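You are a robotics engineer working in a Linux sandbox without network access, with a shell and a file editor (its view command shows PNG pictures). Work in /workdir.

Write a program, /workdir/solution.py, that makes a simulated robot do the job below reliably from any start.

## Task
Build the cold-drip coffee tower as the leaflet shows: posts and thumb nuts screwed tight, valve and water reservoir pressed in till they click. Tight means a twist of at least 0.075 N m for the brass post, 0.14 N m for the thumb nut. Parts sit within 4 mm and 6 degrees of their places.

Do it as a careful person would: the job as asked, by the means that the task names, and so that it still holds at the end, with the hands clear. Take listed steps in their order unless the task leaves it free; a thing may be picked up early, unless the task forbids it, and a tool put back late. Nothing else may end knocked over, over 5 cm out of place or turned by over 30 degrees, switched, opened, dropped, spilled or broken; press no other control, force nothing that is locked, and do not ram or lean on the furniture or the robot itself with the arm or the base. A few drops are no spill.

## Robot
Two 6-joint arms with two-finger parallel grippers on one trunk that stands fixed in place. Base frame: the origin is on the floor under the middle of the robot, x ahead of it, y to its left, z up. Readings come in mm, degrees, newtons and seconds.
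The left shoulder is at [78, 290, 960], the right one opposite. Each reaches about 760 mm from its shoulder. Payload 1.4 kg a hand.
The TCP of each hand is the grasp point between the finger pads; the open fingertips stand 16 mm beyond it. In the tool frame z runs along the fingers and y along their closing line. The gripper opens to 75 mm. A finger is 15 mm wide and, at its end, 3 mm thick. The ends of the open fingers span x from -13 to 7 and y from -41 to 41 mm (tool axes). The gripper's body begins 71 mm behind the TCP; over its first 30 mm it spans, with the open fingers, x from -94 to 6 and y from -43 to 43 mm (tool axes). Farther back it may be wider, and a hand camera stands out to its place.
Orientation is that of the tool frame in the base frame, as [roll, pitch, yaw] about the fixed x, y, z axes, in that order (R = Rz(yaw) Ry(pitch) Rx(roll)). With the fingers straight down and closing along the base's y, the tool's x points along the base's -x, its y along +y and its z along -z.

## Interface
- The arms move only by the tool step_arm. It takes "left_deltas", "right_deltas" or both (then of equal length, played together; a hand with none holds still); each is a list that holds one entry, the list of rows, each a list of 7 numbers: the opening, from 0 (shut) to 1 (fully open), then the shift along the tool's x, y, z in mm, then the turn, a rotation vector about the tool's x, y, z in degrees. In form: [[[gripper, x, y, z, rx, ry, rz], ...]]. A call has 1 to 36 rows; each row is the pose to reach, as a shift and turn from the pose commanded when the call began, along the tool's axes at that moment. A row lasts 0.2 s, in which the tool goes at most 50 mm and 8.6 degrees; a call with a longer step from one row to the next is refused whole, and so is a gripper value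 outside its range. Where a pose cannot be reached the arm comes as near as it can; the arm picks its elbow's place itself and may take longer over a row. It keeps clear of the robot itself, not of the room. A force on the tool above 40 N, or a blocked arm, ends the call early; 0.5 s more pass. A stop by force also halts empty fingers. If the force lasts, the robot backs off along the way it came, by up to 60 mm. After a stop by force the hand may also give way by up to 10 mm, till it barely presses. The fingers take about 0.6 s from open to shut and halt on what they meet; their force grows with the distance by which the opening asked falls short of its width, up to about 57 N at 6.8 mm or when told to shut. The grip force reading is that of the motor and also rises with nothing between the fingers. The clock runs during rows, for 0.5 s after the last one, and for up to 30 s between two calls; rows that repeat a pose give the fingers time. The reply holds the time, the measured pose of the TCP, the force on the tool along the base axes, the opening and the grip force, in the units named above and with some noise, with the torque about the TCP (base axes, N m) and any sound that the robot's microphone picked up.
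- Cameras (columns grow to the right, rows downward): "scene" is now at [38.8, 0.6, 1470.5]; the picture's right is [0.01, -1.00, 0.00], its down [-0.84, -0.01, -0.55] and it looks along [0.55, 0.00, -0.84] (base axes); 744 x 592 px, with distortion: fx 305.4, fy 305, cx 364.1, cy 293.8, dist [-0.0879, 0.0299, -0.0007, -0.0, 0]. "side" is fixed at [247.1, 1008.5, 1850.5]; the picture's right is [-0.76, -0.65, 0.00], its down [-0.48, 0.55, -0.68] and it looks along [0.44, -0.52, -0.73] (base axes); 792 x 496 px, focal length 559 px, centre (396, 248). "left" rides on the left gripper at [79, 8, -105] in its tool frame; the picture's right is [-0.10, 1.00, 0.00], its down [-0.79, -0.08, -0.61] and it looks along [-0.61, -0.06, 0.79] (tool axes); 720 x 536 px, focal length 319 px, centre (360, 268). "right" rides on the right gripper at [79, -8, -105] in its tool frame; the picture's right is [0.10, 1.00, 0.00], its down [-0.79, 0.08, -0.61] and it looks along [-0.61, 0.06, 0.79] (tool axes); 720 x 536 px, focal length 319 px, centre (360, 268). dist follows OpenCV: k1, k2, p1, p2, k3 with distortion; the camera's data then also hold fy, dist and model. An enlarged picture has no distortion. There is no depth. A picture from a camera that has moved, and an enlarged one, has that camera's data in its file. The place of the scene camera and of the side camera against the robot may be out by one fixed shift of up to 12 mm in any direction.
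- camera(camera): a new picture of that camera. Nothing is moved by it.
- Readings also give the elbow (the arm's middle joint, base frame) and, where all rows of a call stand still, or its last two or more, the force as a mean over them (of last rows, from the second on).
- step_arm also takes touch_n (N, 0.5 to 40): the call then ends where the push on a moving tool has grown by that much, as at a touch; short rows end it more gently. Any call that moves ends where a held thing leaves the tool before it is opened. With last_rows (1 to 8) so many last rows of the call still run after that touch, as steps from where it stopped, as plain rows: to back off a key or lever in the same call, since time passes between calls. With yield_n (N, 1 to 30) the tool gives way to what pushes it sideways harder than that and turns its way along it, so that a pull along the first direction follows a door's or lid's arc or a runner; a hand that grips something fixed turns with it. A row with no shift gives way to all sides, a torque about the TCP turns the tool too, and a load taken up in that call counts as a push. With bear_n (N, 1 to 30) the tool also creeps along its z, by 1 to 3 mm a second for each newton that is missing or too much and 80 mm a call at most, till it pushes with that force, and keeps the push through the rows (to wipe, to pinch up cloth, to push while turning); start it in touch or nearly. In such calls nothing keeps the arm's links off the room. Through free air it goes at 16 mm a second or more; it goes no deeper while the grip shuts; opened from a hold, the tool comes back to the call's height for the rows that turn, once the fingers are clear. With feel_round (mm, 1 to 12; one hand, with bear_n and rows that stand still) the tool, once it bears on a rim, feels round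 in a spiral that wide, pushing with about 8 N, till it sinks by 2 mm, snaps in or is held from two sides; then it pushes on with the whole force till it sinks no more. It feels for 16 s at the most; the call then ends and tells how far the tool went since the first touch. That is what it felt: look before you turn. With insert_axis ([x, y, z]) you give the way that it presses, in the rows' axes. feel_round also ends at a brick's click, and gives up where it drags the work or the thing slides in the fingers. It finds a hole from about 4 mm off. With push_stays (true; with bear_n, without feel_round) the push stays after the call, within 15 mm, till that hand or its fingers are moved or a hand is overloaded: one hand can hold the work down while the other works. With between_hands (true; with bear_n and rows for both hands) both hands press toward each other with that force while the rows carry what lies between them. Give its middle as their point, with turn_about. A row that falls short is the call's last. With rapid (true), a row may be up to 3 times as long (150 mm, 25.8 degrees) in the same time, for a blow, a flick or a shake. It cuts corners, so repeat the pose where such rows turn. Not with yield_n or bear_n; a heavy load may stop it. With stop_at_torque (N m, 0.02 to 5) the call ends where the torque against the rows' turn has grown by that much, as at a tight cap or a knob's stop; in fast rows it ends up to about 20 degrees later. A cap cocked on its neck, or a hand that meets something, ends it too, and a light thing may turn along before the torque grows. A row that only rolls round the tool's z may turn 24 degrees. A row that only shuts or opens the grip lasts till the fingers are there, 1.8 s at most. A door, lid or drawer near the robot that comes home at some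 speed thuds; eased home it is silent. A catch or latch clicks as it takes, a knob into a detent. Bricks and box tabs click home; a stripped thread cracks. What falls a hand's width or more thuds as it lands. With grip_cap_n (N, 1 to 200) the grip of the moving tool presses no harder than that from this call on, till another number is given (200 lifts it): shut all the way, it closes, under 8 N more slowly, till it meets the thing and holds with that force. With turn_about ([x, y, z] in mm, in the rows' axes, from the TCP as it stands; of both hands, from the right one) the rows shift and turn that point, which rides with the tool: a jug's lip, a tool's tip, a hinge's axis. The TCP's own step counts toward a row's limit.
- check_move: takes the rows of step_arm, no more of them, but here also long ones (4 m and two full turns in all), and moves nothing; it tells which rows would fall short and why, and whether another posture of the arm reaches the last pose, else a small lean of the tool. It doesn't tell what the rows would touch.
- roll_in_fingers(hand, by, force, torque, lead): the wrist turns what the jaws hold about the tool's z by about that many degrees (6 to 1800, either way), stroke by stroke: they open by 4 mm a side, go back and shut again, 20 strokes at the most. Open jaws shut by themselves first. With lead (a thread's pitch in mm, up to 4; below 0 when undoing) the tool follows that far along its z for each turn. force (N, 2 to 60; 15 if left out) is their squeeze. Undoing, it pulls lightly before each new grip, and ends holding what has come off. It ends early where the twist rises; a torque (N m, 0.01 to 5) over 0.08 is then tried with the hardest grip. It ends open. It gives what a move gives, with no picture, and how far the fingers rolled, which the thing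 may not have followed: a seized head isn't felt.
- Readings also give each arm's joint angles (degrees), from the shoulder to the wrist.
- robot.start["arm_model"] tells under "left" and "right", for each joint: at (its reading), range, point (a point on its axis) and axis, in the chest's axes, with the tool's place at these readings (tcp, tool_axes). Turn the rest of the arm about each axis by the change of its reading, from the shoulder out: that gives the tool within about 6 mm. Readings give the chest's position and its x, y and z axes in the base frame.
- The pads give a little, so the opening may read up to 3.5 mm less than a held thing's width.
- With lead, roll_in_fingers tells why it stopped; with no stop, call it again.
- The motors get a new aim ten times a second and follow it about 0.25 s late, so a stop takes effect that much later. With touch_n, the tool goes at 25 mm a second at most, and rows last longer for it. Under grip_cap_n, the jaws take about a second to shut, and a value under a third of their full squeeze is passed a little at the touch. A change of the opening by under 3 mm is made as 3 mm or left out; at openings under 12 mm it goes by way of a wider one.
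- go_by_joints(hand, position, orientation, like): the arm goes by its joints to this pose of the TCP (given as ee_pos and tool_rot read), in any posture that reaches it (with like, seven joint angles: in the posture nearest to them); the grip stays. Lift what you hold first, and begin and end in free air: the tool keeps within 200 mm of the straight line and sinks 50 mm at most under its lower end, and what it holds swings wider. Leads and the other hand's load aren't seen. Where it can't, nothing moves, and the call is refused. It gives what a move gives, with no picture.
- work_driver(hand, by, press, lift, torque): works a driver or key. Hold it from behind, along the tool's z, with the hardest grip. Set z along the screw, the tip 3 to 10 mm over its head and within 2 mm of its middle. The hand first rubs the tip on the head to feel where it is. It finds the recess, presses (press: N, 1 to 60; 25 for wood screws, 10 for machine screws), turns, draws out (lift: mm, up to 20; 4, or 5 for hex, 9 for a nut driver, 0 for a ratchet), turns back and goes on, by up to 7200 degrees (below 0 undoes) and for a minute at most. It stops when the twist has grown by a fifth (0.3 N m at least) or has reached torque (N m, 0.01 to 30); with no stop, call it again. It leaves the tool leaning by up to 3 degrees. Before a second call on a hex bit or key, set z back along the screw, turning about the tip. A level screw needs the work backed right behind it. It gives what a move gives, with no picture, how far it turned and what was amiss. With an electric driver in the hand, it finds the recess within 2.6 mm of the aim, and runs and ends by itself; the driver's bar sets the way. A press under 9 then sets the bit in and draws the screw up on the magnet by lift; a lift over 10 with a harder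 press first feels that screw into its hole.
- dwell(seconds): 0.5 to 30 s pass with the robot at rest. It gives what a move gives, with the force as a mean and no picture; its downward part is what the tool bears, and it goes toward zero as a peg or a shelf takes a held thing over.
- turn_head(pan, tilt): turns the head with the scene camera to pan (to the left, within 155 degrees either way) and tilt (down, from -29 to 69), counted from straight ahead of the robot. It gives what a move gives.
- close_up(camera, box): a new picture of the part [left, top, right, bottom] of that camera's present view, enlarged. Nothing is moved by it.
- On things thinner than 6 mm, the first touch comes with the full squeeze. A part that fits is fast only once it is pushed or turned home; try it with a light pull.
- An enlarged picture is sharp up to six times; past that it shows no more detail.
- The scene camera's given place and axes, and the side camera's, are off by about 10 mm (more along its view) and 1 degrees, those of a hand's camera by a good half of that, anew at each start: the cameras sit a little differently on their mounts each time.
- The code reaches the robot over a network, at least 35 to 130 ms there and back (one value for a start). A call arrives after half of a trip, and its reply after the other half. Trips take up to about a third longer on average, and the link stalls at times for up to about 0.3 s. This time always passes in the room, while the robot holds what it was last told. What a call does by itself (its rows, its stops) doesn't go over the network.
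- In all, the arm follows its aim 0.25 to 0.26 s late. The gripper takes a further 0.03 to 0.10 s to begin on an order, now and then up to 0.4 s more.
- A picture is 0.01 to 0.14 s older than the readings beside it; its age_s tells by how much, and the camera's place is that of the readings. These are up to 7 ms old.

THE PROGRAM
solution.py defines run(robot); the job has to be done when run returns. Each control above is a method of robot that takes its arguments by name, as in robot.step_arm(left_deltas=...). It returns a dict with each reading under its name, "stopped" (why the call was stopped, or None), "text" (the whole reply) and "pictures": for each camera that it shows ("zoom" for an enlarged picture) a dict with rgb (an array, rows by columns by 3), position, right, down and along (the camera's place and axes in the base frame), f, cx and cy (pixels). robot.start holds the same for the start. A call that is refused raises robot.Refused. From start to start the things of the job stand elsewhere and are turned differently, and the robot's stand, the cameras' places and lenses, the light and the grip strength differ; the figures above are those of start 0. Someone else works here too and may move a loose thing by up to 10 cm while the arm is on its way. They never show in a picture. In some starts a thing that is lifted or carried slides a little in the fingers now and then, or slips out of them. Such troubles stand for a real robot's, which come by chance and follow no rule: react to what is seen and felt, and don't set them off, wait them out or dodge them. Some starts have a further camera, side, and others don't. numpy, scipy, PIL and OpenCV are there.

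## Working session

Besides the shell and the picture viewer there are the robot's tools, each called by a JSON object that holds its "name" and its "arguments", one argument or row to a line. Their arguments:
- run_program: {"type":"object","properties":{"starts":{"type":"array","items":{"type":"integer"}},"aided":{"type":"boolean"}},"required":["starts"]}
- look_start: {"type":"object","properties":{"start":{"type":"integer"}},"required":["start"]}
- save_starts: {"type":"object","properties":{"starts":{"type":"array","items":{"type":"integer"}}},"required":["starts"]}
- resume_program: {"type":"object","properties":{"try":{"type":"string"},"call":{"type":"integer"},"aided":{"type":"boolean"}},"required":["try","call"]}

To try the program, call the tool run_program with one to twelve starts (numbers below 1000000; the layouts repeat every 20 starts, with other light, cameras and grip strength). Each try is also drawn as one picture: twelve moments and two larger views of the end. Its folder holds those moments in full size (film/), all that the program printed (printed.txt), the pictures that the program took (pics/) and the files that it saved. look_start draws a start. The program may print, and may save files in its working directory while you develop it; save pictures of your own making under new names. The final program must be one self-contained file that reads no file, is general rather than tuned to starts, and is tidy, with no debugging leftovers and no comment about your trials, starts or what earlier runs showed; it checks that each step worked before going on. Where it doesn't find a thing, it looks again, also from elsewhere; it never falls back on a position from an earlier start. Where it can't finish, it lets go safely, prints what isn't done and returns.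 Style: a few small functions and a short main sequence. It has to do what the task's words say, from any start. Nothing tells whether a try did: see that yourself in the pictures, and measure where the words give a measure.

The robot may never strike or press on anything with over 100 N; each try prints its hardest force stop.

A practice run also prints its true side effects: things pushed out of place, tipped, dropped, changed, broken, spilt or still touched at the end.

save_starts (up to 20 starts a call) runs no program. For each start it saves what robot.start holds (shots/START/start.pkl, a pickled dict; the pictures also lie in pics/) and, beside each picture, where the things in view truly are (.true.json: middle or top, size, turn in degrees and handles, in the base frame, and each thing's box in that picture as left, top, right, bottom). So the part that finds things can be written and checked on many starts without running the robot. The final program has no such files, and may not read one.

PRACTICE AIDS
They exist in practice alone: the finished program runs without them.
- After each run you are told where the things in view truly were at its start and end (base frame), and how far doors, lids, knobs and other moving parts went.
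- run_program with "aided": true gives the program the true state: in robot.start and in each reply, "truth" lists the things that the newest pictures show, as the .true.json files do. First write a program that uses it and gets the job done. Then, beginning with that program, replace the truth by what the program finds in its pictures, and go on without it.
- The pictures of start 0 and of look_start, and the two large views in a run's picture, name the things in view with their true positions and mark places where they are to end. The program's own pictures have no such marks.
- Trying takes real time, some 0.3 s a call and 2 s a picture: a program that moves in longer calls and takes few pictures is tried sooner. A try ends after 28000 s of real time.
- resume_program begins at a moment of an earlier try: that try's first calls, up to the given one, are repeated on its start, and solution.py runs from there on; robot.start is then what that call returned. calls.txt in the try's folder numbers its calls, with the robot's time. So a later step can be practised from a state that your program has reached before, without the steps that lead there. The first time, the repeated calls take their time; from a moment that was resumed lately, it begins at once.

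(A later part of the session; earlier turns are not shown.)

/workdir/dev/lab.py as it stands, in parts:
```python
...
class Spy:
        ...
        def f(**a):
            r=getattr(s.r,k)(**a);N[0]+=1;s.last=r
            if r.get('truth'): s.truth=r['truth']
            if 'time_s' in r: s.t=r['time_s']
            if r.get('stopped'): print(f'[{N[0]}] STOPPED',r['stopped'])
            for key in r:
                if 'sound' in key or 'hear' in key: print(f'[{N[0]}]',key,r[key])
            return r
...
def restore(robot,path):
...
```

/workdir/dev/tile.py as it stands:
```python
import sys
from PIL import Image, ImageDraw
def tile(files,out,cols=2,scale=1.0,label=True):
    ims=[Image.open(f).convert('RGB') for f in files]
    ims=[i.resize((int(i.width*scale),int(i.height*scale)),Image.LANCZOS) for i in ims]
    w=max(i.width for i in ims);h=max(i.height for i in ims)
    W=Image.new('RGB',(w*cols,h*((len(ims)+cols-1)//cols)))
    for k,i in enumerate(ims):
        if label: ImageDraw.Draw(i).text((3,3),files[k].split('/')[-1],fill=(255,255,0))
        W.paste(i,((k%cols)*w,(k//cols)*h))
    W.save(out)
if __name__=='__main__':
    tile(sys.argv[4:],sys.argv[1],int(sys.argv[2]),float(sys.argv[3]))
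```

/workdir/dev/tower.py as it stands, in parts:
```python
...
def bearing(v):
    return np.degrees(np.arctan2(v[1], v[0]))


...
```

{"name": "run_program", "arguments": {
  "starts": [80,83,84,85,87,88,90,91,92,94,95,98]
}}

```text
start 80: the program ran to its end; ended at 1979 s after 1135 calls; force stops 0; side effects: none; picture: runs/037_start80/film.png
truly, at the start (base frame, mm): drip tower base middle [637.0, 41.0, 755.0], turned -98.0 degrees; wide-holed shelf middle [512.0, 39.0, 746.0], turned -98.0 degrees; narrow-holed shelf middle [362.0, -55.0, 746.0], turned 62.0 degrees; coffee flask middle [407.0, 155.0, 777.0], turned -158.0 degrees; amber brewing chamber middle [454.0, 301.0, 773.0], turned 19.0 degrees; steel filter middle [440.0, -137.0, 759.0], turned -101.0 degrees; drip spreader middle [621.0, 204.0, 749.0], turned -122.0 degrees; reservoir cover middle [595.0, 350.0, 754.0], turned 116.0 degrees; brass post middle [564.0, -237.0, 876.0], turned -105.0 degrees; thumb nut middle [495.0, -208.0, 776.0], turned -105.0 degrees; brass post middle [548.0, -299.0, 876.0], turned -105.0 degrees; thumb nut middle [478.0, -271.0, 776.0], turned -105.0 degrees; drip valve middle [516.0, -126.0, 766.0], turned -105.0 degrees; water reservoir middle [454.0, 116.0, 769.0], turned 154.0 degrees; parts block middle [536.0, -208.0, 757.0], turned -105.0 degrees
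truly, at the end (base frame, mm): drip tower base middle [635.0, 40.0, 755.0], turned -99.0 degrees; wide-holed shelf middle [635.0, 40.0, 856.0], turned -99.0 degrees; narrow-holed shelf middle [635.0, 40.0, 971.0], turned 80.0 degrees; coffee flask middle [636.0, 39.0, 797.0], turned -157.0 degrees; amber brewing chamber middle [636.0, 41.0, 879.0], turned -1.0 degrees; steel filter middle [635.0, 42.0, 885.0], turned -72.0 degrees; drip spreader middle [636.0, 41.0, 915.0], turned -132.0 degrees; reservoir cover middle [635.0, 39.0, 1081.0], turned 25.0 degrees; brass post middle [647.0, 114.0, 872.0], turned -86.0 degrees; thumb nut middle [647.0, 114.0, 989.0], turned -89.0 degrees; brass post middle [622.0, -34.0, 872.0], turned -76.0 degrees; thumb nut middle [622.0, -34.0, 989.0], turned -120.0 degrees; drip valve middle [635.0, 40.0, 979.0], turned -88.0 degrees; water reservoir middle [635.0, 40.0, 1031.0], turned 63.0 degrees
base 0.75; block 0.78; wide shelf 0.93; narrow shelf 0.91; post 0.93; post 0.93; flask 0.74; chamber 0.84; filter 0.75; spreader 0.86; nut 0.81; nut 0.78; valve 0.76; reservoir 0.76; cover 0.8; step0@48 w780 The post is screwed down, with a twist of 0.30 N m.
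step1@211 w1272 The post is screwed down, with a twist of 0.38 N m.
step2@321 w1601 step3@361 w1679 step4@464 w1926 step5@506 w2019 step6@549 w2116 step7@587 w2195 step8@648 w2343 The nut is screwed down, with a twist of 0.28 N m.
step9@773 w3057 The nut is screwed down, with a twist of 0.47 N m.
step10@886 w3796 [994] heard snap
step11@996 w3995 [1070] heard snap
step12@1072 w4166 The tower is built.

start 83: the program ran to its end; ended at 1848 s after 994 calls; force stops 0; side effects: none; picture: runs/037_start83/film.png
truly, at the start (base frame, mm): drip tower base middle [573.0, -63.0, 755.0], turned -120.0 degrees; wide-holed shelf middle [469.0, -2.0, 746.0], turned -120.0 degrees; narrow-holed shelf middle [403.0, 87.0, 746.0], turned 48.0 degrees; coffee flask middle [602.0, 84.0, 777.0], turned 151.0 degrees; amber brewing chamber middle [528.0, 119.0, 773.0], turned -124.0 degrees; steel filter middle [281.0, -91.0, 759.0], turned -95.0 degrees; drip spreader middle [460.0, 223.0, 749.0], turned 0.0 degrees; reservoir cover middle [708.0, 179.0, 754.0], turned -75.0 degrees; brass post middle [442.0, -284.0, 876.0], turned -120.0 degrees; thumb nut middle [382.0, -238.0, 776.0], turned -120.0 degrees; brass post middle [410.0, -340.0, 876.0], turned -120.0 degrees; thumb nut middle [350.0, -294.0, 776.0], turned -120.0 degrees; drip valve middle [389.0, -115.0, 756.0], turned -156.0 degrees; water reservoir middle [414.0, 40.0, 771.0], turned 170.0 degrees; parts block middle [422.0, -249.0, 757.0], turned -120.0 degrees; leaflet middle [573.0, -424.0, 873.0], turned 60.0 degrees
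truly, at the end (base frame, mm): drip tower base middle [572.0, -62.0, 755.0], turned -121.0 degrees; wide-holed shelf middle [572.0, -62.0, 856.0], turned -121.0 degrees; narrow-holed shelf middle [573.0, -62.0, 971.0], turned 59.0 degrees; coffee flask middle [573.0, -63.0, 797.0], turned 143.0 degrees; amber brewing chamber middle [571.0, -63.0, 879.0], turned -143.0 degrees; steel filter middle [570.0, -63.0, 885.0], turned -136.0 degrees; drip spreader middle [572.0, -63.0, 915.0], turned -27.0 degrees; reservoir cover middle [573.0, -62.0, 1081.0], turned 149.0 degrees; brass post middle [610.0, 2.0, 872.0], turned -89.0 degrees; thumb nut middle [610.0, 2.0, 989.0], turned -141.0 degrees; brass post middle [534.0, -127.0, 872.0], turned -90.0 degrees; thumb nut middle [534.0, -127.0, 989.0], turned -139.0 degrees; drip valve middle [573.0, -62.0, 979.0], turned 127.0 degrees; water reservoir middle [573.0, -62.0, 1031.0], turned 138.0 degrees
base 0.75; block 0.76; wide shelf 0.84; narrow shelf 0.79; post 0.86; post 0.84; flask 0.63; chamber 0.78; filter 0.79; spreader 0.91; nut 0.83; nut 0.82; valve 0.91; reservoir 0.72; cover 0.8; step0@49 w986 The post is screwed down, with a twist of 0.19 N m.
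step1@172 w1375 The post is screwed down, with a twist of 0.23 N m.
step2@275 w1718 step3@317 w1831 step4@405 w2055 step5@447 w2147 step6@489 w2244 step7@530 w2337 step8@576 w2440 The nut is screwed down, with a twist of 0.87 N m.
step9@690 w3114 The nut is screwed down, with a twist of 0.62 N m.
step10@796 w3819 [873] heard snap
step11@875 w4015 [929] heard snap
step12@931 w4148 The tower is built.

start 84: the program ran to its end; ended at 307 s after 163 calls; force stops 0; side effects: none; picture: runs/037_start84/film.png
truly, at the start (base frame, mm): drip tower base middle [570.0, -165.0, 755.0], turned -103.0 degrees; wide-holed shelf middle [430.0, -150.0, 746.0], turned -108.0 degrees; narrow-holed shelf middle [293.0, -80.0, 746.0], turned 80.0 degrees; coffee flask middle [445.0, 20.0, 777.0], turned 83.0 degrees; amber brewing chamber middle [419.0, 141.0, 773.0], turned -158.0 degrees; steel filter middle [420.0, -287.0, 759.0], turned 75.0 degrees; drip spreader middle [675.0, 149.0, 749.0], turned 135.0 degrees; reservoir cover middle [581.0, 10.0, 754.0], turned 43.0 degrees; brass post middle [529.0, -449.0, 876.0], turned -104.0 degrees; thumb nut middle [459.0, -421.0, 776.0], turned -104.0 degrees; brass post middle [513.0, -512.0, 876.0], turned -104.0 degrees; thumb nut middle [443.0, -484.0, 776.0], turned -104.0 degrees; drip valve middle [479.0, -339.0, 766.0], turned -104.0 degrees; water reservoir middle [541.0, -359.0, 792.0], turned -104.0 degrees; parts block middle [500.0, -421.0, 757.0], turned -104.0 degrees
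truly, at the end (base frame, mm): drip tower base middle [570.0, -165.0, 755.0], turned -103.0 degrees; wide-holed shelf middle [430.0, -150.0, 746.0], turned -108.0 degrees; narrow-holed shelf middle [293.0, -80.0, 746.0], turned 80.0 degrees; coffee flask middle [445.0, 20.0, 777.0], turned 83.0 degrees; amber brewing chamber middle [419.0, 141.0, 773.0], turned -158.0 degrees; steel filter middle [420.0, -287.0, 759.0], turned 75.0 degrees; drip spreader middle [675.0, 149.0, 749.0], turned 135.0 degrees; reservoir cover middle [581.0, 10.0, 754.0], turned 43.0 degrees; brass post middle [529.0, -449.0, 876.0], turned -104.0 degrees; thumb nut middle [459.0, -421.0, 776.0], turned -104.0 degrees; brass post middle [513.0, -512.0, 876.0], turned -104.0 degrees; thumb nut middle [443.0, -484.0, 776.0], turned -104.0 degrees; drip valve middle [479.0, -339.0, 766.0], turned -104.0 degrees; water reservoir middle [541.0, -359.0, 792.0], turned -104.0 degrees
base 0.75; block 0.72; wide shelf 0.92; narrow shelf 0.85; post 0.56; post 0.69; flask 0.68; chamber 0.85; filter 0.75; spreader 0.87; nut 0.63; nut 0.6; valve 0; reservoir 0.38; cover 0.84; step0@53 w1321 valve 0; reservoir 0.51; valve 0.37; reservoir 0.4; Trying the post again: no room for the right arm.
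valve 0.83; reservoir 0.76; Trying the post again: no room for the right arm.
Trying the post again: no room for the right arm.
Trying the post again: no room for the right arm.
Trying the post again: no room for the right arm.
Trying the post again: no room for the right arm.
Trying the post again: no room for the right arm.
Trying the post again: no room for the right arm.
Trying the post again: no room for the right arm.
Trying the post again: no room for the right arm.
Trying the post again: no room for the right arm.
Trying the post again: no room for the right arm.
Trying the post again: no room for the right arm.
Trying the post again: no room for the right arm.
Stopping, as the post could not be mounted. Not done: post, post, flask, wide shelf, chamber, filter, spreader, narrow shelf, nut, nut, valve, reservoir, cover.

start 85: the program ran to its end; ended at 2147 s after 1193 calls; force stops 0; side effects: none; picture: runs/037_start85/film.png
truly, at the start (base frame, mm): drip tower base middle [589.0, 80.0, 755.0], turned -85.0 degrees; wide-holed shelf middle [472.0, 92.0, 746.0], turned -91.0 degrees; narrow-holed shelf middle [339.0, -43.0, 746.0], turned 80.0 degrees; coffee flask middle [483.0, 392.0, 777.0], turned 88.0 degrees; amber brewing chamber middle [393.0, 361.0, 773.0], turned 83.0 degrees; steel filter middle [445.0, -35.0, 759.0], turned -92.0 degrees; drip spreader middle [521.0, 273.0, 749.0], turned 178.0 degrees; reservoir cover middle [448.0, 234.0, 754.0], turned 179.0 degrees; brass post middle [584.0, -168.0, 876.0], turned -91.0 degrees; thumb nut middle [510.0, -156.0, 776.0], turned -91.0 degrees; brass post middle [583.0, -233.0, 876.0], turned -91.0 degrees; thumb nut middle [508.0, -221.0, 776.0], turned -91.0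 degrees; drip valve middle [645.0, -85.0, 756.0], turned 55.0 degrees; water reservoir middle [346.0, 165.0, 769.0], turned 142.0 degrees; parts block middle [550.0, -147.0, 757.0], turned -91.0 degrees
truly, at the end (base frame, mm): drip tower base middle [588.0, 80.0, 755.0], turned -86.0 degrees; wide-holed shelf middle [588.0, 81.0, 856.0], turned -86.0 degrees; narrow-holed shelf middle [588.0, 81.0, 971.0], turned 94.0 degrees; coffee flask middle [589.0, 80.0, 797.0], turned -16.0 degrees; amber brewing chamber middle [588.0, 82.0, 879.0], turned 55.0 degrees; steel filter middle [588.0, 82.0, 885.0], turned -72.0 degrees; drip spreader middle [588.0, 82.0, 915.0], turned 158.0 degrees; reservoir cover middle [587.0, 81.0, 1081.0], turned 50.0 degrees; brass post middle [583.0, 155.0, 872.0], turned -61.0 degrees; thumb nut middle [583.0, 155.0, 989.0], turned -88.0 degrees; brass post middle [593.0, 5.0, 872.0], turned -73.0 degrees; thumb nut middle [593.0, 5.0, 989.0], turned -111.0 degrees; drip valve middle [588.0, 81.0, 979.0], turned -175.0 degrees; water reservoir middle [588.0, 81.0, 1031.0], turned 176.0 degrees; menu stand middle [386.0, 664.0, 1006.0], turned -99.0 degrees
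base 0.75; block 0.79; wide shelf 0.93; narrow shelf 0.91; post 0.91; post 0.9; flask 0.7; chamber 0.81; filter 0.75; spreader 0.84; nut 0.8; nut 0.77; valve 0.79; reservoir 0.64; cover 0.87; step0@48 w868 The post is screwed down, with a twist of 0.23 N m.
step1@162 w1246 The post is screwed down, with a twist of 0.26 N m.
step2@300 w1659 step3@343 w1770 step4@456 w2048 step5@516 w2184 step6@558 w2271 step7@605 w2372 step8@706 w2617 The nut is screwed down, with a twist of 0.28 N m.
step9@827 w3277 The nut is screwed down, with a twist of 0.43 N m.
step10@943 w4055 Trying the valve again: the valve had to be laid better first.
valve 0.9; [1058] heard snap
step11@1060 w4364 [1115] heard snap
step12@1117 w4491 The tower is built.

start 87: the program ran to its end; ended at 1957 s after 926 calls; force stops 0; side effects: none; picture: runs/037_start87/film.png
truly, at the start (base frame, mm): drip tower base middle [562.0, 250.0, 755.0], turned -80.0 degrees; wide-holed shelf middle [442.0, 248.0, 746.0], turned -81.0 degrees; narrow-holed shelf middle [342.0, 159.0, 746.0], turned -84.0 degrees; coffee flask middle [424.0, 461.0, 777.0], turned 89.0 degrees; amber brewing chamber middle [539.0, 411.0, 773.0], turned -128.0 degrees; steel filter middle [393.0, 3.0, 759.0], turned 11.0 degrees; drip spreader middle [296.0, 314.0, 749.0], turned 162.0 degrees; reservoir cover middle [308.0, 417.0, 754.0], turned 97.0 degrees; brass post middle [665.0, -41.0, 876.0], turned -73.0 degrees; thumb nut middle [591.0, -53.0, 776.0], turned -73.0 degrees; brass post middle [684.0, -103.0, 876.0], turned -73.0 degrees; thumb nut middle [609.0, -116.0, 776.0], turned -73.0 degrees; drip valve middle [501.0, 19.0, 756.0], turned -12.0 degrees; water reservoir middle [629.0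, 42.0, 792.0], turned -73.0 degrees; menu stand middle [233.0, 722.0, 1006.0], turned -85.0 degrees
truly, at the end (base frame, mm): drip tower base middle [557.0, 247.0, 755.0], turned -82.0 degrees; wide-holed shelf middle [558.0, 246.0, 856.0], turned -81.0 degrees; narrow-holed shelf middle [557.0, 247.0, 971.0], turned -82.0 degrees; coffee flask middle [559.0, 246.0, 797.0], turned 59.0 degrees; amber brewing chamber middle [558.0, 246.0, 879.0], turned -144.0 degrees; steel filter middle [559.0, 247.0, 885.0], turned 42.0 degrees; drip spreader middle [559.0, 246.0, 915.0], turned 88.0 degrees; reservoir cover middle [308.0, 417.0, 754.0], turned 97.0 degrees; brass post middle [546.0, 321.0, 872.0], turned -97.0 degrees; thumb nut middle [654.0, -71.0, 776.0], turned -79.0 degrees; brass post middle [568.0, 173.0, 872.0], turned -34.0 degrees; thumb nut middle [609.0, -116.0, 776.0], turned -73.0 degrees; drip valve middle [501.0, 19.0, 756.0], turned -12.0 degrees; water reservoir middle [629.0, 42.0, 792.0], turned -73.0 degrees; parts block middle [626.0, -32.0, 757.0], turned -73.0 degrees; leaflet middle [821.0, -50.0, 873.0], turned 103.0 degrees
base 0.72; block 0.75; wide shelf 0.9; narrow shelf 0.89; post 0.84; post 0.83; flask 0.75; chamber 0.65; filter 0.74; spreader 0.86; nut 0.93; nut 0.92; valve 0.87; reservoir 0.64; cover 0.82; step0@49 w1248 The post is screwed down, with a twist of 0.14 N m.
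step1@155 w1563 post 0.62; post 0.55; Trying the post again: the post is not where it was expected.
post 0.62; post 0.6; Trying the post again: the post is not where it was expected.
post 0.62; post 0.51; Trying the post again: the post is not where it was expected.
post 0.62; post 0.58; Trying the post again: the post has been moved.
post 0.62; post 0.46; Trying the post again: the post is not where it was expected.
post 0.62; post 0.62; Trying the post again: the post is not where it was expected.
post 0.62; post 0.45; Trying the post again: the right hand did not get its grip.
post 0.64; post 0.61; Trying the post again: the post is not where it was expected.
post 0.63; post 0.46; Trying the post again: the left arm is off its course.
post 0.64; post 0.34; The post is screwed down, with a twist of 0.22 N m.
step2@581 w9674 step3@622 w9760 step4@708 w9923 step5@752 w10005 step6@796 w10078 step7@835 w10152 step8@897 w10290 Trying the nut again: the nut is not where it was expected.
nut 0.96; Trying the nut again: the nut has been moved.
Trying the nut again: no free way for the right arm.
Trying the nut again: no free way for the right arm.
Trying the nut again: no free way for the right arm.
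Trying the nut again: no free way for the right arm.
Trying the nut again: no free way for the right arm.
Trying the nut again: no free way for the right arm.
Trying the nut again: no free way for the right arm.
Trying the nut again: no free way for the right arm.
Trying the nut again: no free way for the right arm.
Trying the nut again: no free way for the right arm.
Trying the nut again: no free way for the right arm.
Trying the nut again: no free way for the right arm.
Stopping, as the nut could not be mounted. Not done: nut, nut, valve, reservoir, cover.

start 88: the program ran to its end; ended at 1988 s after 1100 calls; force stops 0; side effects: none; picture: runs/037_start88/film.png
truly, at the start (base frame, mm): drip tower base middle [566.0, 102.0, 755.0], turned -104.0 degrees; wide-holed shelf middle [460.0, 118.0, 746.0], turned -100.0 degrees; narrow-holed shelf middle [350.0, 137.0, 746.0], turned -115.0 degrees; coffee flask middle [393.0, 375.0, 777.0], turned 171.0 degrees; amber brewing chamber middle [492.0, 393.0, 773.0], turned -18.0 degrees; steel filter middle [308.0, -5.0, 759.0], turned -142.0 degrees; drip spreader middle [444.0, 277.0, 749.0], turned 124.0 degrees; reservoir cover middle [616.0, 304.0, 754.0], turned -133.0 degrees; brass post middle [558.0, -206.0, 876.0], turned -96.0 degrees; thumb nut middle [484.0, -189.0, 776.0], turned -96.0 degrees; brass post middle [552.0, -270.0, 876.0], turned -96.0 degrees; thumb nut middle [478.0, -253.0, 776.0], turned -96.0 degrees; drip valve middle [384.0, -34.0, 756.0], turned 104.0 degrees; water reservoir middle [372.0, 18.0, 769.0], turned -103.0 degrees; parts block middle [525.0, -182.0, 757.0], turned -96.0 degrees
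truly, at the end (base frame, mm): drip tower base middle [566.0, 102.0, 755.0], turned -103.0 degrees; wide-holed shelf middle [566.0, 102.0, 856.0], turned -103.0 degrees; narrow-holed shelf middle [565.0, 102.0, 971.0], turned -103.0 degrees; coffee flask middle [567.0, 101.0, 797.0], turned 142.0 degrees; amber brewing chamber middle [567.0, 103.0, 879.0], turned -58.0 degrees; steel filter middle [568.0, 102.0, 885.0], turned -112.0 degrees; drip spreader middle [567.0, 103.0, 915.0], turned 105.0 degrees; reservoir cover middle [564.0, 101.0, 1081.0], turned -164.0 degrees; brass post middle [583.0, 175.0, 872.0], turned -53.0 degrees; thumb nut middle [583.0, 175.0, 989.0], turned -95.0 degrees; brass post middle [548.0, 29.0, 872.0], turned -67.0 degrees; thumb nut middle [548.0, 29.0, 989.0], turned -102.0 degrees; drip valve middle [565.0, 102.0, 979.0], turned -133.0 degrees; water reservoir middle [565.0, 102.0, 1031.0], turned -37.0 degrees; menu stand middle [459.0, 696.0, 1006.0], turned -108.0 degrees
base 0.74; block 0.7; wide shelf 0.91; narrow shelf 0.92; post 0.87; post 0.86; flask 0.65; chamber 0.81; filter 0.78; spreader 0.9; nut 0.83; nut 0.81; valve 0.87; reservoir 0.68; cover 0.84; step0@49 w861 The post is screwed down, with a twist of 0.15 N m.
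step1@190 w1279 The post is screwed down, with a twist of 0.20 N m.
step2@319 w1670 step3@361 w1787 step4@458 w2049 step5@502 w2139 step6@545 w2242 step7@582 w2334 step8@660 w2517 The nut is screwed down, with a twist of 0.24 N m.
step9@783 w3203 The nut is screwed down, with a twist of 0.29 N m.
step10@904 w3949 [980] heard snap
step11@982 w4159 [1056] STOPPED stopped in row 8 (left hand): the arm was blocked; the commanded pose is now the measured one
[1056] heard snap
step12@1060 w4349 The tower is built.

start 90: the program ran to its end; ended at 2102 s after 1189 calls; force stops 0; side effects: none; picture: runs/037_start90/film.png
truly, at the start (base frame, mm): drip tower base middle [640.0, -126.0, 755.0], turned -103.0 degrees; wide-holed shelf middle [502.0, -95.0, 746.0], turned -87.0 degrees; narrow-holed shelf middle [391.0, -98.0, 746.0], turned 80.0 degrees; coffee flask middle [698.0, 103.0, 777.0], turned -93.0 degrees; amber brewing chamber middle [576.0, 163.0, 773.0], turned 67.0 degrees; steel filter middle [431.0, -290.0, 759.0], turned -96.0 degrees; drip spreader middle [485.0, 62.0, 749.0], turned 157.0 degrees; reservoir cover middle [408.0, 124.0, 754.0], turned 0.0 degrees; brass post middle [573.0, -420.0, 876.0], turned -92.0 degrees; thumb nut middle [499.0, -407.0, 776.0], turned -92.0 degrees; brass post middle [571.0, -485.0, 876.0], turned -92.0 degrees; thumb nut middle [496.0, -472.0, 776.0], turned -92.0 degrees; drip valve middle [362.0, -293.0, 756.0], turned 31.0 degrees; water reservoir middle [513.0, -235.0, 769.0], turned -99.0 degrees; menu stand middle [507.0, 449.0, 1006.0], turned -108.0 degrees; parts block middle [539.0, -398.0, 757.0], turned -92.0 degrees
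truly, at the end (base frame, mm): drip tower base middle [640.0, -126.0, 755.0], turned -102.0 degrees; wide-holed shelf middle [640.0, -126.0, 856.0], turned -102.0 degrees; narrow-holed shelf middle [640.0, -125.0, 971.0], turned 78.0 degrees; coffee flask middle [640.0, -126.0, 797.0], turned -153.0 degrees; amber brewing chamber middle [640.0, -128.0, 879.0], turned 53.0 degrees; steel filter middle [639.0, -128.0, 885.0], turned -82.0 degrees; drip spreader middle [641.0, -128.0, 915.0], turned 139.0 degrees; reservoir cover middle [641.0, -124.0, 1081.0], turned -20.0 degrees; brass post middle [656.0, -53.0, 872.0], turned -51.0 degrees; thumb nut middle [656.0, -53.0, 989.0], turned -120.0 degrees; brass post middle [623.0, -199.0, 872.0], turned -63.0 degrees; thumb nut middle [623.0, -199.0, 989.0], turned -81.0 degrees; drip valve middle [640.0, -125.0, 979.0], turned 54.0 degrees; water reservoir middle [640.0, -125.0, 1031.0], turned -174.0 degrees
truly, parts that move: till key seven slides from 0 (shut) to 4 (open) mm: -0 at the start, -0 to -0 on the way, -0 at the end
base 0.73; block 0.81; wide shelf 0.92; narrow shelf 0.93; post 0.93; post 0.92; flask 0.7; chamber 0.75; filter 0.77; spreader 0.87; nut 0.84; nut 0.82; valve 0.86; reservoir 0.7; cover 0.86; step0@53 w887 The post is screwed down, with a twist of 0.39 N m.
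step1@195 w1343 The post is screwed down, with a twist of 0.22 N m.
step2@318 w1704 Trying the flask again: the flask had to be laid better first.
Trying the flask again: the flask had to be laid better first.
step3@418 w1957 step4@530 w2204 step5@590 w2324 step6@635 w2432 step7@682 w2532 step8@742 w2657 The nut is screwed down, with a twist of 0.40 N m.
step9@867 w3458 The nut is screwed down, with a twist of 0.30 N m.
step10@986 w4102 [1081] heard snap
step11@1083 w4370 [1144] heard snap
step12@1146 w4515 The tower is built.

start 91: the program ran to its end; ended at 1844 s after 1016 calls; force stops 0; side effects: none; picture: runs/037_start91/film.png
truly, at the start (base frame, mm): drip tower base middle [562.0, 277.0, 755.0], turned -78.0 degrees; wide-holed shelf middle [445.0, 252.0, 746.0], turned -78.0 degrees; narrow-holed shelf middle [347.0, 231.0, 746.0], turned -78.0 degrees; coffee flask middle [315.0, 383.0, 777.0], turned -19.0 degrees; amber brewing chamber middle [262.0, 473.0, 773.0], turned 76.0 degrees; steel filter middle [449.0, 124.0, 759.0], turned 98.0 degrees; drip spreader middle [500.0, 525.0, 749.0], turned -107.0 degrees; reservoir cover middle [552.0, 449.0, 754.0], turned 11.0 degrees; brass post middle [614.0, 26.0, 876.0], turned -78.0 degrees; thumb nut middle [539.0, 20.0, 776.0], turned -78.0 degrees; brass post middle [627.0, -38.0, 876.0], turned -78.0 degrees; thumb nut middle [552.0, -44.0, 776.0], turned -78.0 degrees; drip valve middle [348.0, 82.0, 756.0], turned -147.0 degrees; water reservoir middle [238.0, 291.0, 770.0], turned 171.0 degrees; parts block middle [575.0, 38.0, 757.0], turned -78.0 degrees; menu stand middle [228.0, 789.0, 1006.0], turned -86.0 degrees
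truly, at the end (base frame, mm): drip tower base middle [570.0, 277.0, 755.0], turned -73.0 degrees; wide-holed shelf middle [570.0, 277.0, 856.0], turned -73.0 degrees; narrow-holed shelf middle [571.0, 278.0, 971.0], turned -73.0 degrees; coffee flask middle [571.0, 277.0, 797.0], turned 9.0 degrees; amber brewing chamber middle [571.0, 278.0, 879.0], turned -15.0 degrees; steel filter middle [570.0, 278.0, 885.0], turned 118.0 degrees; drip spreader middle [572.0, 279.0, 915.0], turned -137.0 degrees; reservoir cover middle [571.0, 277.0, 1081.0], turned -9.0 degrees; brass post middle [548.0, 348.0, 872.0], turned -35.0 degrees; thumb nut middle [548.0, 348.0, 989.0], turned -61.0 degrees; brass post middle [592.0, 205.0, 872.0], turned -54.0 degrees; thumb nut middle [592.0, 205.0, 989.0], turned -64.0 degrees; drip valve middle [571.0, 278.0, 979.0], turned 173.0 degrees; water reservoir middle [571.0, 278.0, 1031.0], turned -81.0 degrees; menu stand middle [228.0, 789.0, 1006.0], turned -86.0 degrees
base 0.71; block 0.71; wide shelf 0.92; narrow shelf 0.9; post 0.88; post 0.85; flask 0.71; chamber 0.8; filter 0.78; spreader 0.88; nut 0.78; nut 0.78; valve 0.88; reservoir 0.75; cover 0.76; step0@54 w860 The post is screwed down, with a twist of 0.36 N m.
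step1@189 w1229 The post is screwed down, with a twist of 0.16 N m.
step2@322 w1610 step3@361 w1696 step4@448 w1916 step5@491 w2019 step6@535 w2114 step7@576 w2194 step8@641 w2356 The nut is screwed down, with a twist of 0.29 N m.
step9@745 w2923 The nut is screwed down, with a twist of 0.37 N m.
step10@861 w3694 [916] heard snap
step11@918 w3847 [972] heard snap
step12@974 w3992 The tower is built.

start 92: the program ran to its end; ended at 2162 s after 1229 calls; force stops 0; side effects: none; picture: runs/037_start92/film.png
truly, at the start (base frame, mm): drip tower base middle [621.0, 70.0, 755.0], turned -80.0 degrees; wide-holed shelf middle [503.0, 49.0, 746.0], turned -90.0 degrees; narrow-holed shelf middle [391.0, -115.0, 746.0], turned 87.0 degrees; coffee flask middle [456.0, 239.0, 777.0], turned -110.0 degrees; amber brewing chamber middle [405.0, 336.0, 773.0], turned 31.0 degrees; steel filter middle [478.0, -151.0, 759.0], turned -86.0 degrees; drip spreader middle [565.0, 305.0, 749.0], turned 4.0 degrees; reservoir cover middle [620.0, 226.0, 754.0], turned -80.0 degrees; brass post middle [637.0, -209.0, 876.0], turned -78.0 degrees; thumb nut middle [562.0, -215.0, 776.0], turned -78.0 degrees; brass post middle [651.0, -272.0, 876.0], turned -78.0 degrees; thumb nut middle [575.0, -279.0, 776.0], turned -78.0 degrees; drip valve middle [396.0, 34.0, 756.0], turned 74.0 degrees; water reservoir middle [693.0, -144.0, 771.0], turned 49.0 degrees; parts block middle [599.0, -197.0, 757.0], turned -78.0 degrees
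truly, at the end (base frame, mm): drip tower base middle [617.0, 68.0, 755.0], turned -83.0 degrees; wide-holed shelf middle [617.0, 68.0, 856.0], turned -83.0 degrees; narrow-holed shelf middle [618.0, 68.0, 971.0], turned 97.0 degrees; coffee flask middle [616.0, 68.0, 797.0], turned -113.0 degrees; amber brewing chamber middle [615.0, 69.0, 879.0], turned 19.0 degrees; steel filter middle [616.0, 68.0, 885.0], turned -67.0 degrees; drip spreader middle [616.0, 68.0, 915.0], turned -17.0 degrees; reservoir cover middle [617.0, 69.0, 1081.0], turned -130.0 degrees; brass post middle [607.0, 142.0, 872.0], turned -51.0 degrees; thumb nut middle [607.0, 142.0, 989.0], turned -115.0 degrees; brass post middle [627.0, -7.0, 872.0], turned -59.0 degrees; thumb nut middle [627.0, -7.0, 989.0], turned -109.0 degrees; drip valve middle [618.0, 68.0, 979.0], turned 143.0 degrees; water reservoir middle [618.0, 68.0, 1031.0], turned 50.0 degrees; menu stand middle [376.0, 605.0, 1006.0], turned -94.0 degrees
base 0.74; block 0.79; wide shelf 0.91; narrow shelf 0.88; post 0.88; post 0.87; flask 0.67; chamber 0.84; filter 0.73; spreader 0.82; nut 0.75; nut 0.75; valve 0.86; reservoir 0.42; cover 0.84; step0@48 w901 reservoir 0.54; reservoir 0.58; The post is screwed down, with a twist of 0.22 N m.
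step1@232 w1679 The post is screwed down, with a twist of 0.17 N m.
step2@370 w2149 step3@410 w2248 step4@525 w2510 Trying the chamber again: the chamber is not where it was expected.
chamber 0.82; step5@588 w2637 step6@654 w2750 step7@699 w2827 step8@764 w2951 The nut is screwed down, with a twist of 0.34 N m.
step9@874 w3675 The nut is screwed down, with a twist of 0.36 N m.
step10@1006 w4394 [1105] heard snap
step11@1107 w4589 [1163] heard snap
step12@1165 w4720 The tower is built.

start 94: the program ran to its end; ended at 1964 s after 1131 calls; force stops 0; side effects: none; picture: runs/037_start94/film.png
truly, at the start (base frame, mm): drip tower base middle [624.0, 144.0, 755.0], turned -130.0 degrees; wide-holed shelf middle [519.0, 207.0, 746.0], turned -119.0 degrees; narrow-holed shelf middle [426.0, 254.0, 746.0], turned -129.0 degrees; coffee flask middle [526.0, 454.0, 777.0], turned 150.0 degrees; amber brewing chamber middle [649.0, 440.0, 773.0], turned 149.0 degrees; steel filter middle [296.0, 147.0, 759.0], turned -131.0 degrees; drip spreader middle [779.0, 343.0, 749.0], turned 48.0 degrees; reservoir cover middle [569.0, 361.0, 754.0], turned -33.0 degrees; brass post middle [426.0, -76.0, 876.0], turned -130.0 degrees; thumb nut middle [375.0, -20.0, 776.0], turned -130.0 degrees; brass post middle [384.0, -126.0, 876.0], turned -130.0 degrees; thumb nut middle [333.0, -70.0, 776.0], turned -130.0 degrees; drip valve middle [389.0, 48.0, 765.0], turned 126.0 degrees; water reservoir middle [331.0, 276.0, 769.0], turned 157.0 degrees; parts block middle [412.0, -38.0, 757.0], turned -130.0 degrees; leaflet middle [538.0, -229.0, 873.0], turned 51.0 degrees
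truly, at the end (base frame, mm): drip tower base middle [624.0, 144.0, 755.0], turned -130.0 degrees; wide-holed shelf middle [625.0, 144.0, 856.0], turned 50.0 degrees; narrow-holed shelf middle [625.0, 145.0, 971.0], turned -130.0 degrees; coffee flask middle [626.0, 143.0, 797.0], turned 99.0 degrees; amber brewing chamber middle [626.0, 144.0, 879.0], turned 119.0 degrees; steel filter middle [625.0, 145.0, 885.0], turned -95.0 degrees; drip spreader middle [626.0, 143.0, 915.0], turned 13.0 degrees; reservoir cover middle [624.0, 145.0, 1081.0], turned -113.0 degrees; brass post middle [673.0, 201.0, 872.0], turned -89.0 degrees; thumb nut middle [673.0, 201.0, 989.0], turned -117.0 degrees; brass post middle [576.0, 86.0, 872.0], turned -100.0 degrees; thumb nut middle [576.0, 86.0, 989.0], turned -123.0 degrees; drip valve middle [625.0, 145.0, 979.0], turned 146.0 degrees; water reservoir middle [625.0, 145.0, 1031.0], turned -178.0 degrees
base 0.6; block 0.68; wide shelf 0.94; narrow shelf 0.9; post 0.79; post 0.73; flask 0.66; chamber 0.66; filter 0.76; spreader 0.84; nut 0.85; nut 0.83; valve 0.56; reservoir 0.76; cover 0.84; step0@54 w986 The post is screwed down, with a twist of 0.12 N m.
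step1@190 w1381 The post is screwed down, with a twist of 0.17 N m.
step2@317 w1779 step3@361 w1896 step4@446 w2093 step5@491 w2185 Trying the filter again: the filter is not where it was expected.
filter 0.79; step6@551 w2306 Trying the spreader again: the spreader had to be laid better first.
spreader 0.88; Trying the spreader again: the spreader had to be laid better first.
spreader 0.88; step7@630 w2491 step8@695 w2623 The nut is screwed down, with a twist of 0.53 N m.
step9@813 w3306 The nut is screwed down, with a twist of 0.45 N m.
step10@929 w4004 [986] heard snap
step11@988 w4148 [1057] heard snap
step12@1059 w4330 The tower is built.

start 95: the program ran to its end; ended at 2020 s after 1104 calls; force stops 0; side effects: none; picture: runs/037_start95/film.png
truly, at the start (base frame, mm): drip tower base middle [653.0, 47.0, 755.0], turned -83.0 degrees; wide-holed shelf middle [513.0, 19.0, 746.0], turned -85.0 degrees; narrow-holed shelf middle [419.0, -1.0, 746.0], turned -90.0 degrees; coffee flask middle [389.0, 164.0, 777.0], turned 62.0 degrees; amber brewing chamber middle [368.0, 270.0, 773.0], turned 158.0 degrees; steel filter middle [418.0, -173.0, 759.0], turned -152.0 degrees; drip spreader middle [533.0, 193.0, 749.0], turned 93.0 degrees; reservoir cover middle [468.0, 284.0, 754.0], turned 165.0 degrees; brass post middle [689.0, -250.0, 876.0], turned -81.0 degrees; thumb nut middle [614.0, -251.0, 776.0], turned -81.0 degrees; brass post middle [699.0, -314.0, 876.0], turned -81.0 degrees; thumb nut middle [624.0, -315.0, 776.0], turned -81.0 degrees; drip valve middle [524.0, -108.0, 756.0], turned 35.0 degrees; water reservoir middle [462.0, 59.0, 768.0], turned -169.0 degrees; parts block middle [652.0, -235.0, 757.0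], turned -81.0 degrees
truly, at the end (base frame, mm): drip tower base middle [651.0, 45.0, 755.0], turned -88.0 degrees; wide-holed shelf middle [651.0, 45.0, 856.0], turned -87.0 degrees; narrow-holed shelf middle [652.0, 46.0, 971.0], turned -88.0 degrees; coffee flask middle [653.0, 45.0, 797.0], turned 70.0 degrees; amber brewing chamber middle [651.0, 45.0, 879.0], turned 146.0 degrees; steel filter middle [652.0, 46.0, 885.0], turned -123.0 degrees; drip spreader middle [652.0, 46.0, 915.0], turned 43.0 degrees; reservoir cover middle [652.0, 46.0, 1081.0], turned 107.0 degrees; brass post middle [648.0, 120.0, 872.0], turned -55.0 degrees; thumb nut middle [648.0, 120.0, 989.0], turned -75.0 degrees; brass post middle [654.0, -30.0, 872.0], turned -54.0 degrees; thumb nut middle [654.0, -30.0, 989.0], turned -90.0 degrees; drip valve middle [652.0, 46.0, 979.0], turned -145.0 degrees; water reservoir middle [652.0, 46.0, 1031.0], turned -173.0 degrees; menu stand middle [395.0, 579.0, 1006.0], turned -94.0 degrees
truly, parts that move: till key seven slides from 0 (shut) to 4 (open) mm: -0 at the start, -0 to -0 on the way, -0 at the end
base 0.73; block 0.79; wide shelf 0.79; narrow shelf 0.9; post 0.89; post 0.88; flask 0.71; chamber 0.85; filter 0.75; spreader 0.87; nut 0.79; nut 0.79; valve 0.92; reservoir 0.76; cover 0.86; step0@48 w856 The post is screwed down, with a twist of 0.30 N m.
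step1@161 w1220 The post is screwed down, with a twist of 0.22 N m.
step2@277 w1546 step3@334 w1654 step4@422 w1850 step5@466 w1951 step6@511 w2046 step7@571 w2204 step8@639 w2378 Trying the nut again: the nut had to be laid better first.
The nut is screwed down, with a twist of 0.28 N m.
step9@784 w3226 The nut is screwed down, with a twist of 0.34 N m.
step10@906 w3967 [982] heard snap
step11@984 w4205 [1039] heard snap
step12@1041 w4339 The tower is built.

start 98: the program ran to its end; ended at 1962 s after 1132 calls; force stops 0; side effects: none; picture: runs/037_start98/film.png
truly, at the start (base frame, mm): drip tower base middle [525.0, 89.0, 755.0], turned -97.0 degrees; wide-holed shelf middle [411.0, 45.0, 746.0], turned -89.0 degrees; narrow-holed shelf middle [308.0, 55.0, 746.0], turned 76.0 degrees; coffee flask middle [380.0, 205.0, 777.0], turned -165.0 degrees; amber brewing chamber middle [273.0, 302.0, 773.0], turned -41.0 degrees; steel filter middle [327.0, -149.0, 759.0], turned 5.0 degrees; drip spreader middle [417.0, 319.0, 749.0], turned 149.0 degrees; reservoir cover middle [537.0, 259.0, 754.0], turned -15.0 degrees; brass post middle [539.0, -231.0, 876.0], turned -86.0 degrees; thumb nut middle [463.0, -226.0, 776.0], turned -85.0 degrees; brass post middle [544.0, -295.0, 876.0], turned -86.0 degrees; thumb nut middle [468.0, -291.0, 776.0], turned -86.0 degrees; drip valve middle [524.0, -57.0, 756.0], turned 81.0 degrees; water reservoir middle [522.0, -142.0, 792.0], turned -86.0 degrees; parts block middle [502.0, -213.0, 757.0], turned -86.0 degrees; leaflet middle [724.0, 190.0, 873.0], turned -89.0 degrees
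truly, at the end (base frame, mm): drip tower base middle [524.0, 89.0, 755.0], turned -97.0 degrees; wide-holed shelf middle [524.0, 89.0, 856.0], turned -97.0 degrees; narrow-holed shelf middle [523.0, 90.0, 971.0], turned 83.0 degrees; coffee flask middle [525.0, 89.0, 797.0], turned -174.0 degrees; amber brewing chamber middle [525.0, 90.0, 879.0], turned -89.0 degrees; steel filter middle [525.0, 90.0, 885.0], turned 47.0 degrees; drip spreader middle [525.0, 90.0, 915.0], turned 119.0 degrees; reservoir cover middle [524.0, 90.0, 1081.0], turned -35.0 degrees; brass post middle [533.0, 164.0, 872.0], turned -44.0 degrees; thumb nut middle [533.0, 164.0, 989.0], turned -75.0 degrees; brass post middle [515.0, 15.0, 872.0], turned -54.0 degrees; thumb nut middle [515.0, 15.0, 989.0], turned -75.0 degrees; drip valve middle [523.0, 90.0, 979.0], turned -1.0 degrees; water reservoir middle [523.0, 90.0, 1031.0], turned -65.0 degrees; menu stand middle [305.0, 614.0, 1006.0], turned -97.0 degrees
truly, parts that move: till key seven slides from 0 (shut) to 4 (open) mm: -0 at the start, -0 to -0 on the way, -0 at the end
base 0.71; block 0.71; wide shelf 0.94; narrow shelf 0.92; post 0.91; post 0.9; flask 0.73; chamber 0.84; filter 0.8; spreader 0.92; nut 0.82; nut 0.78; valve 0.94; reservoir 0.84; cover 0.81; step0@49 w796 The post is screwed down, with a twist of 0.25 N m.
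step1@177 w1206 The post is screwed down, with a twist of 0.16 N m.
step2@328 w1655 step3@382 w1787 step4@477 w2014 step5@538 w2151 step6@583 w2251 step7@621 w2331 step8@681 w2484 The nut is screwed down, with a twist of 0.37 N m.
step9@796 w3135 The nut is screwed down, with a twist of 0.39 N m.
step10@918 w3858 [1032] heard snap
step11@1034 w4137 [1090] heard snap
step12@1092 w4284 The tower is built.
```

```bash
cd /workdir; ls runs/037_start84/*.jpg | head -40 | xargs -n1 basename | tr '\n' ' '; grep "LOOK\|##" runs/037_start84/moves.txt | cut -c1-150 | head -30
```

```text
v0024l0.jpg v0026l0.jpg v0028l0.jpg v0030l0.jpg v0032l0.jpg v0034l0.jpg v0042r0.jpg v0044r0.jpg v0046r0.jpg v0048r0.jpg v0050r0.jpg v0052r0.jpg v0059s0.jpg v0064l0.jpg v0070r0.jpg v0078s0.jpg v0085s0.jpg v0092s0.jpg v0099s0.jpg v0106s0.jpg v0113s0.jpg v0120s0.jpg v0127s0.jpg v0134s0.jpg v0141s0.jpg v0148s0.jpg v0155s0.jpg v0162s0.jpg 24 LOOK 0.61 ['left'] left [-5.98  3.4   8.3 ] 3.61
26 LOOK 0.62 ['left'] left [-1.01 -0.29  0.24] 0.30
28 LOOK 0.59 ['left'] left [ 0.59  0.75 -0.34] 0.33
30 LOOK 0.63 ['left'] left [0.83 0.3  0.3 ] 0.07
32 LOOK 0.59 ['left'] left [0.98 0.89 0.52] 0.32
34 LOOK 0.65 ['left'] left [ 0.08 -1.    0.84] 0.10
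42 LOOK 0.68 ['right'] right [-2.17 13.33  5.61] 1.95
44 LOOK 0.67 ['right'] right [-0.37  1.1   0.43] 0.18
46 LOOK 0.66 ['right'] right [ 0.2  -0.51 -0.43] 0.18
48 LOOK 0.66 ['right'] right [ 0.68 -0.72  0.37] 0.10
50 LOOK 0.59 ['right'] right [ 0.5  -1.05  0.56] 0.10
52 LOOK 0.65 ['right'] right [0.45 0.75 1.36] 0.35
53 ## STEP 0 post
59 LOOK 0.80 ['scene'] | base 655,0.77 [ 0.04 -0.04  0.  ] [ 0.    0.02 -0.01] | block 404,0.78 [ 0.06 -0.05  0.  ] [-0.01 -0.   -0.01] | wide shelf 3
64 LOOK 0.73 ['left'] left [0.52 0.29 0.45] 0.08
70 LOOK 0.65 ['right'] right [-0.12 -0.41 -0.08] 0.17
71 ## PLAN post 6.8s [('right', 8, 15.8, 69, -45), ('left', 9, 11, 126, 30)]
71 ## TROUBLE no room for the right arm ['mount', 'set_in', 'fetch', 'pick', 'travel', '__init__']
78 LOOK 0.80 ['scene'] | base 655,0.77 [ 0.03 -0.04  0.  ] [0.   0.01 0.  ] | block 404,0.78 [ 0.07 -0.08  0.  ] [-0.01 -0.    0.  ] | wide shelf 339,
78 ## PLAN post 6.8s [('right', 8, 15.8, 69, -45), ('left', 9, 11, 126, 30)]
78 ## TROUBLE no room for the right arm ['mount', 'set_in', 'fetch', 'pick', 'travel', '__init__']
85 LOOK 0.77 ['scene'] | base 655,0.78 [-0.04 -0.    0.  ] [0.   0.01 0.  ] | block 358,0.81 [-0.02 -0.02 -0.  ] [-0.01 -0.   -0.01] | wide shelf 339,
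85 ## PLAN post 6.5s [('right', 11, 15.8, 69, -45), ('left', 10, 11, 126, 20)]
85 ## TROUBLE no room for the right arm ['mount', 'set_in', 'fetch', 'pick', 'travel', '__init__']
92 LOOK 0.77 ['scene'] | base 655,0.78 [ 0.02 -0.02  0.  ] [0.   0.01 0.  ] | block 358,0.81 [ 0.04 -0.04  0.  ] [-0.01 -0.    0.  ] | wide shelf 339,
92 ## PLAN post 6.7s [('right', 14, 15.8, 69, -45), ('left', 10, 11, 126, 38)]
92 ## TROUBLE no room for the right arm ['mount', 'set_in', 'fetch', 'pick', 'travel', '__init__']
99 LOOK 0.77 ['scene'] | base 655,0.78 [ 0.01 -0.01  0.  ] [0.   0.01 0.  ] | block 358,0.81 [ 0.02 -0.03  0.  ] [-0.01 -0.   -0.  ] | wide shelf 339,
99 ## PLAN post 7.0s [('right', 18, 15.8, 69, -45), ('left', 10, 11, 126, 30)]
99 ## TROUBLE no room for the right arm ['mount', 'set_in', 'fetch', 'pick', 'travel', '__init__']
```

```bash
cd /workdir; python dev/tile.py /tmp/a.jpg 1 0.6 runs/037_start84/v0059s0.jpg
```

```text
(no output)
```

View /tmp/a.jpg

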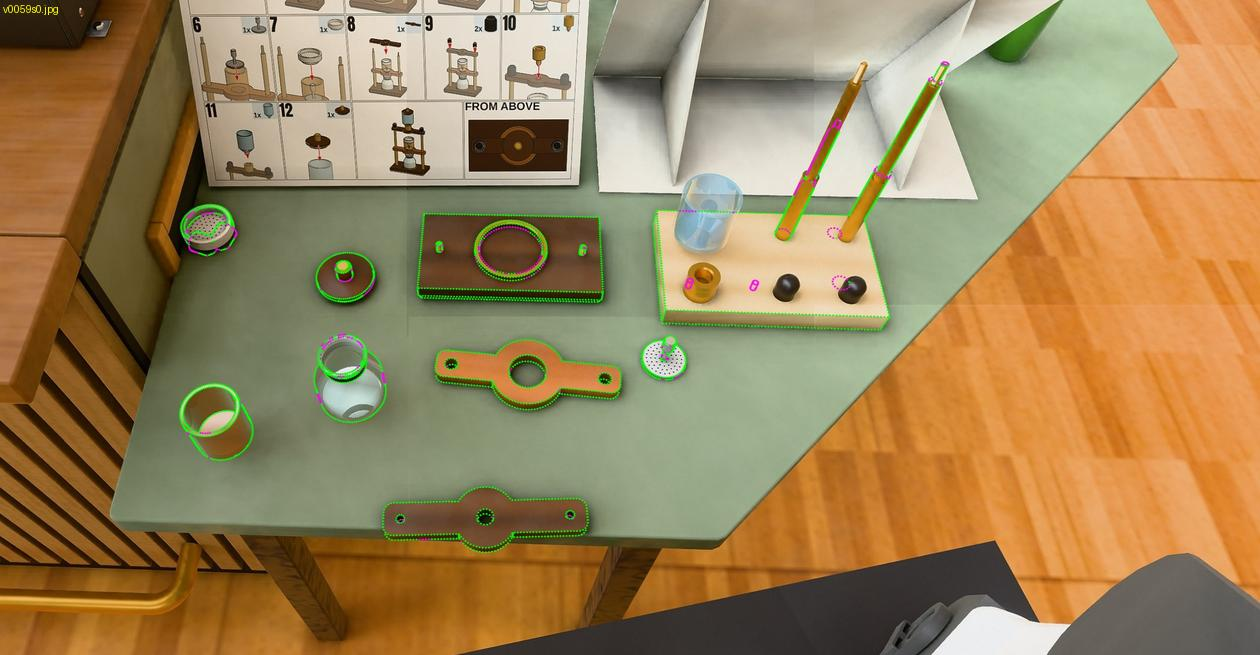

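```bash
cd /workdir/dev; python - <<'EOF'
from lab import *
print([round(bearing(restore(None,f'cells/{s}.pkl').block.T[:,0])) for s in range(20,40)])
import glob
print([(f[-12:-10],round(bearing(restore(None,f).block.T[:,0]))) for f in sorted(glob.glob('../runs/037*/step0.pkl'))])
EOF
cd ..; grep "LOOK\|##" runs/037_start87/moves.txt | awk '$1>=155 && $1<260' | cut -c1-260 | sed 's/| base[^|]*//; s/| block[^|]*//; s/| [a-z]* shelf[^|]*//g' | head -24
```

```text
[-105, -97, -98, -120, -105, -92, -83, -74, -96, -88, -92, -77, -77, -89, -130, -81, -96, -93, -87, -102]
[('80', -104), ('83', -121), ('84', 76), ('85', -92), ('87', 13), ('88', -95), ('90', -92), ('91', -77), ('92', -79), ('94', -131), ('95', -81), ('98', -85)]
155 LOOK 0.70 ['left', 'scene', 'right'] left [-0.16  0.2  -0.08] 0.28 right [-1.67  2.79 -0.46] 0.51 | post 515,0.83 [-0.01 -0.06 -1.95] [-0.01 -0.03  0.  ]
155 ## post aside 0.1 height 0.1 turned 0.0
155 ## STEP 1 post
164 LOOK 0.71 ['scene'] 
169 LOOK 0.67 ['left'] left [-0.51  0.15  0.36] 0.27
175 LOOK 0.58 ['right'] right [-2.16  0.71 -0.45] 0.42
176 ## PLAN post 0.2s [('left', 9, 15.8, 71, 30)]
179 LOOK 0.38 ['left', 'scene'] left [-2.17 -0.9   0.25] 0.08 | post 276,0.32 [ 2.05  0.2  -0.  ] [-0.01  0.01 -0.  ]
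181 LOOK 0.38 ['left', 'scene'] left [ 0.04  0.19 -0.24] 0.18 | post 273,0.33 [ 1.93  0.44 -0.01] [-0.05  0.09  0.  ]
181 ## TROUBLE the post is not where it was expected ['do_step', 'mount', 'set_in', 'fetch', 'pick', 'sight']
188 LOOK 0.74 ['scene'] | f
193 LOOK 0.65 ['left'] left [2.42 1.45 0.63] 0.20
199 LOOK 0.63 ['right'] right [-0.06  0.17  0.56] 0.17
200 ## PLAN post 0.5s [('left', 11, 15.8, 71, 20)]
205 LOOK 0.33 ['left', 'scene'] left [ 0.01 -1.21 -0.39] 0.10 | post 242,0.34 [-0.36  1.06 -0.  ] [ 0.38  0.53 -0.  ]
207 LOOK 0.30 ['left', 'scene'] left [-0.91  0.12 -0.26] 0.03 | post 242,0.31 [ 1.14 -0.96  0.47] [-0.54  0.58 -0.  ]
207 ## TROUBLE the post is not where it was expected ['do_step', 'mount', 'set_in', 'fetch', 'pick', 'sight']
215 LOOK 0.75 ['scene'] | flask 3
220 LOOK 0.65 ['left'] left [0.99 0.86 0.38] 0.14
226 LOOK 0.62 ['right'] right [-0.25  0.11 -0.  ] 0.07
227 ## PLAN post 1.1s [('left', 16, 15.8, 71, 20)]
230 LOOK 0.52 ['left', 'scene'] left [-1.47  0.84 -0.46] 0.40 | post 516,0.21 [3.65 1.42 0.96] [ 0.95 -1.56 -0.  ]
232 LOOK 0.52 ['left', 'scene'] left [-0.24  0.85 -0.33] 0.22 | post 516,0.21 [4.66 4.65 1.11] [ 1.67 -1.8   0.01]
232 ## TROUBLE the post is not where it was expected ['do_step', 'mount', 'set_in', 'fetch', 'pick', 'sight']
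```

```bash
cd /workdir; python dev/tile.py /tmp/a.jpg 1 0.55 runs/037_start87/v0055s0.jpg
```

```text
(no output)
```

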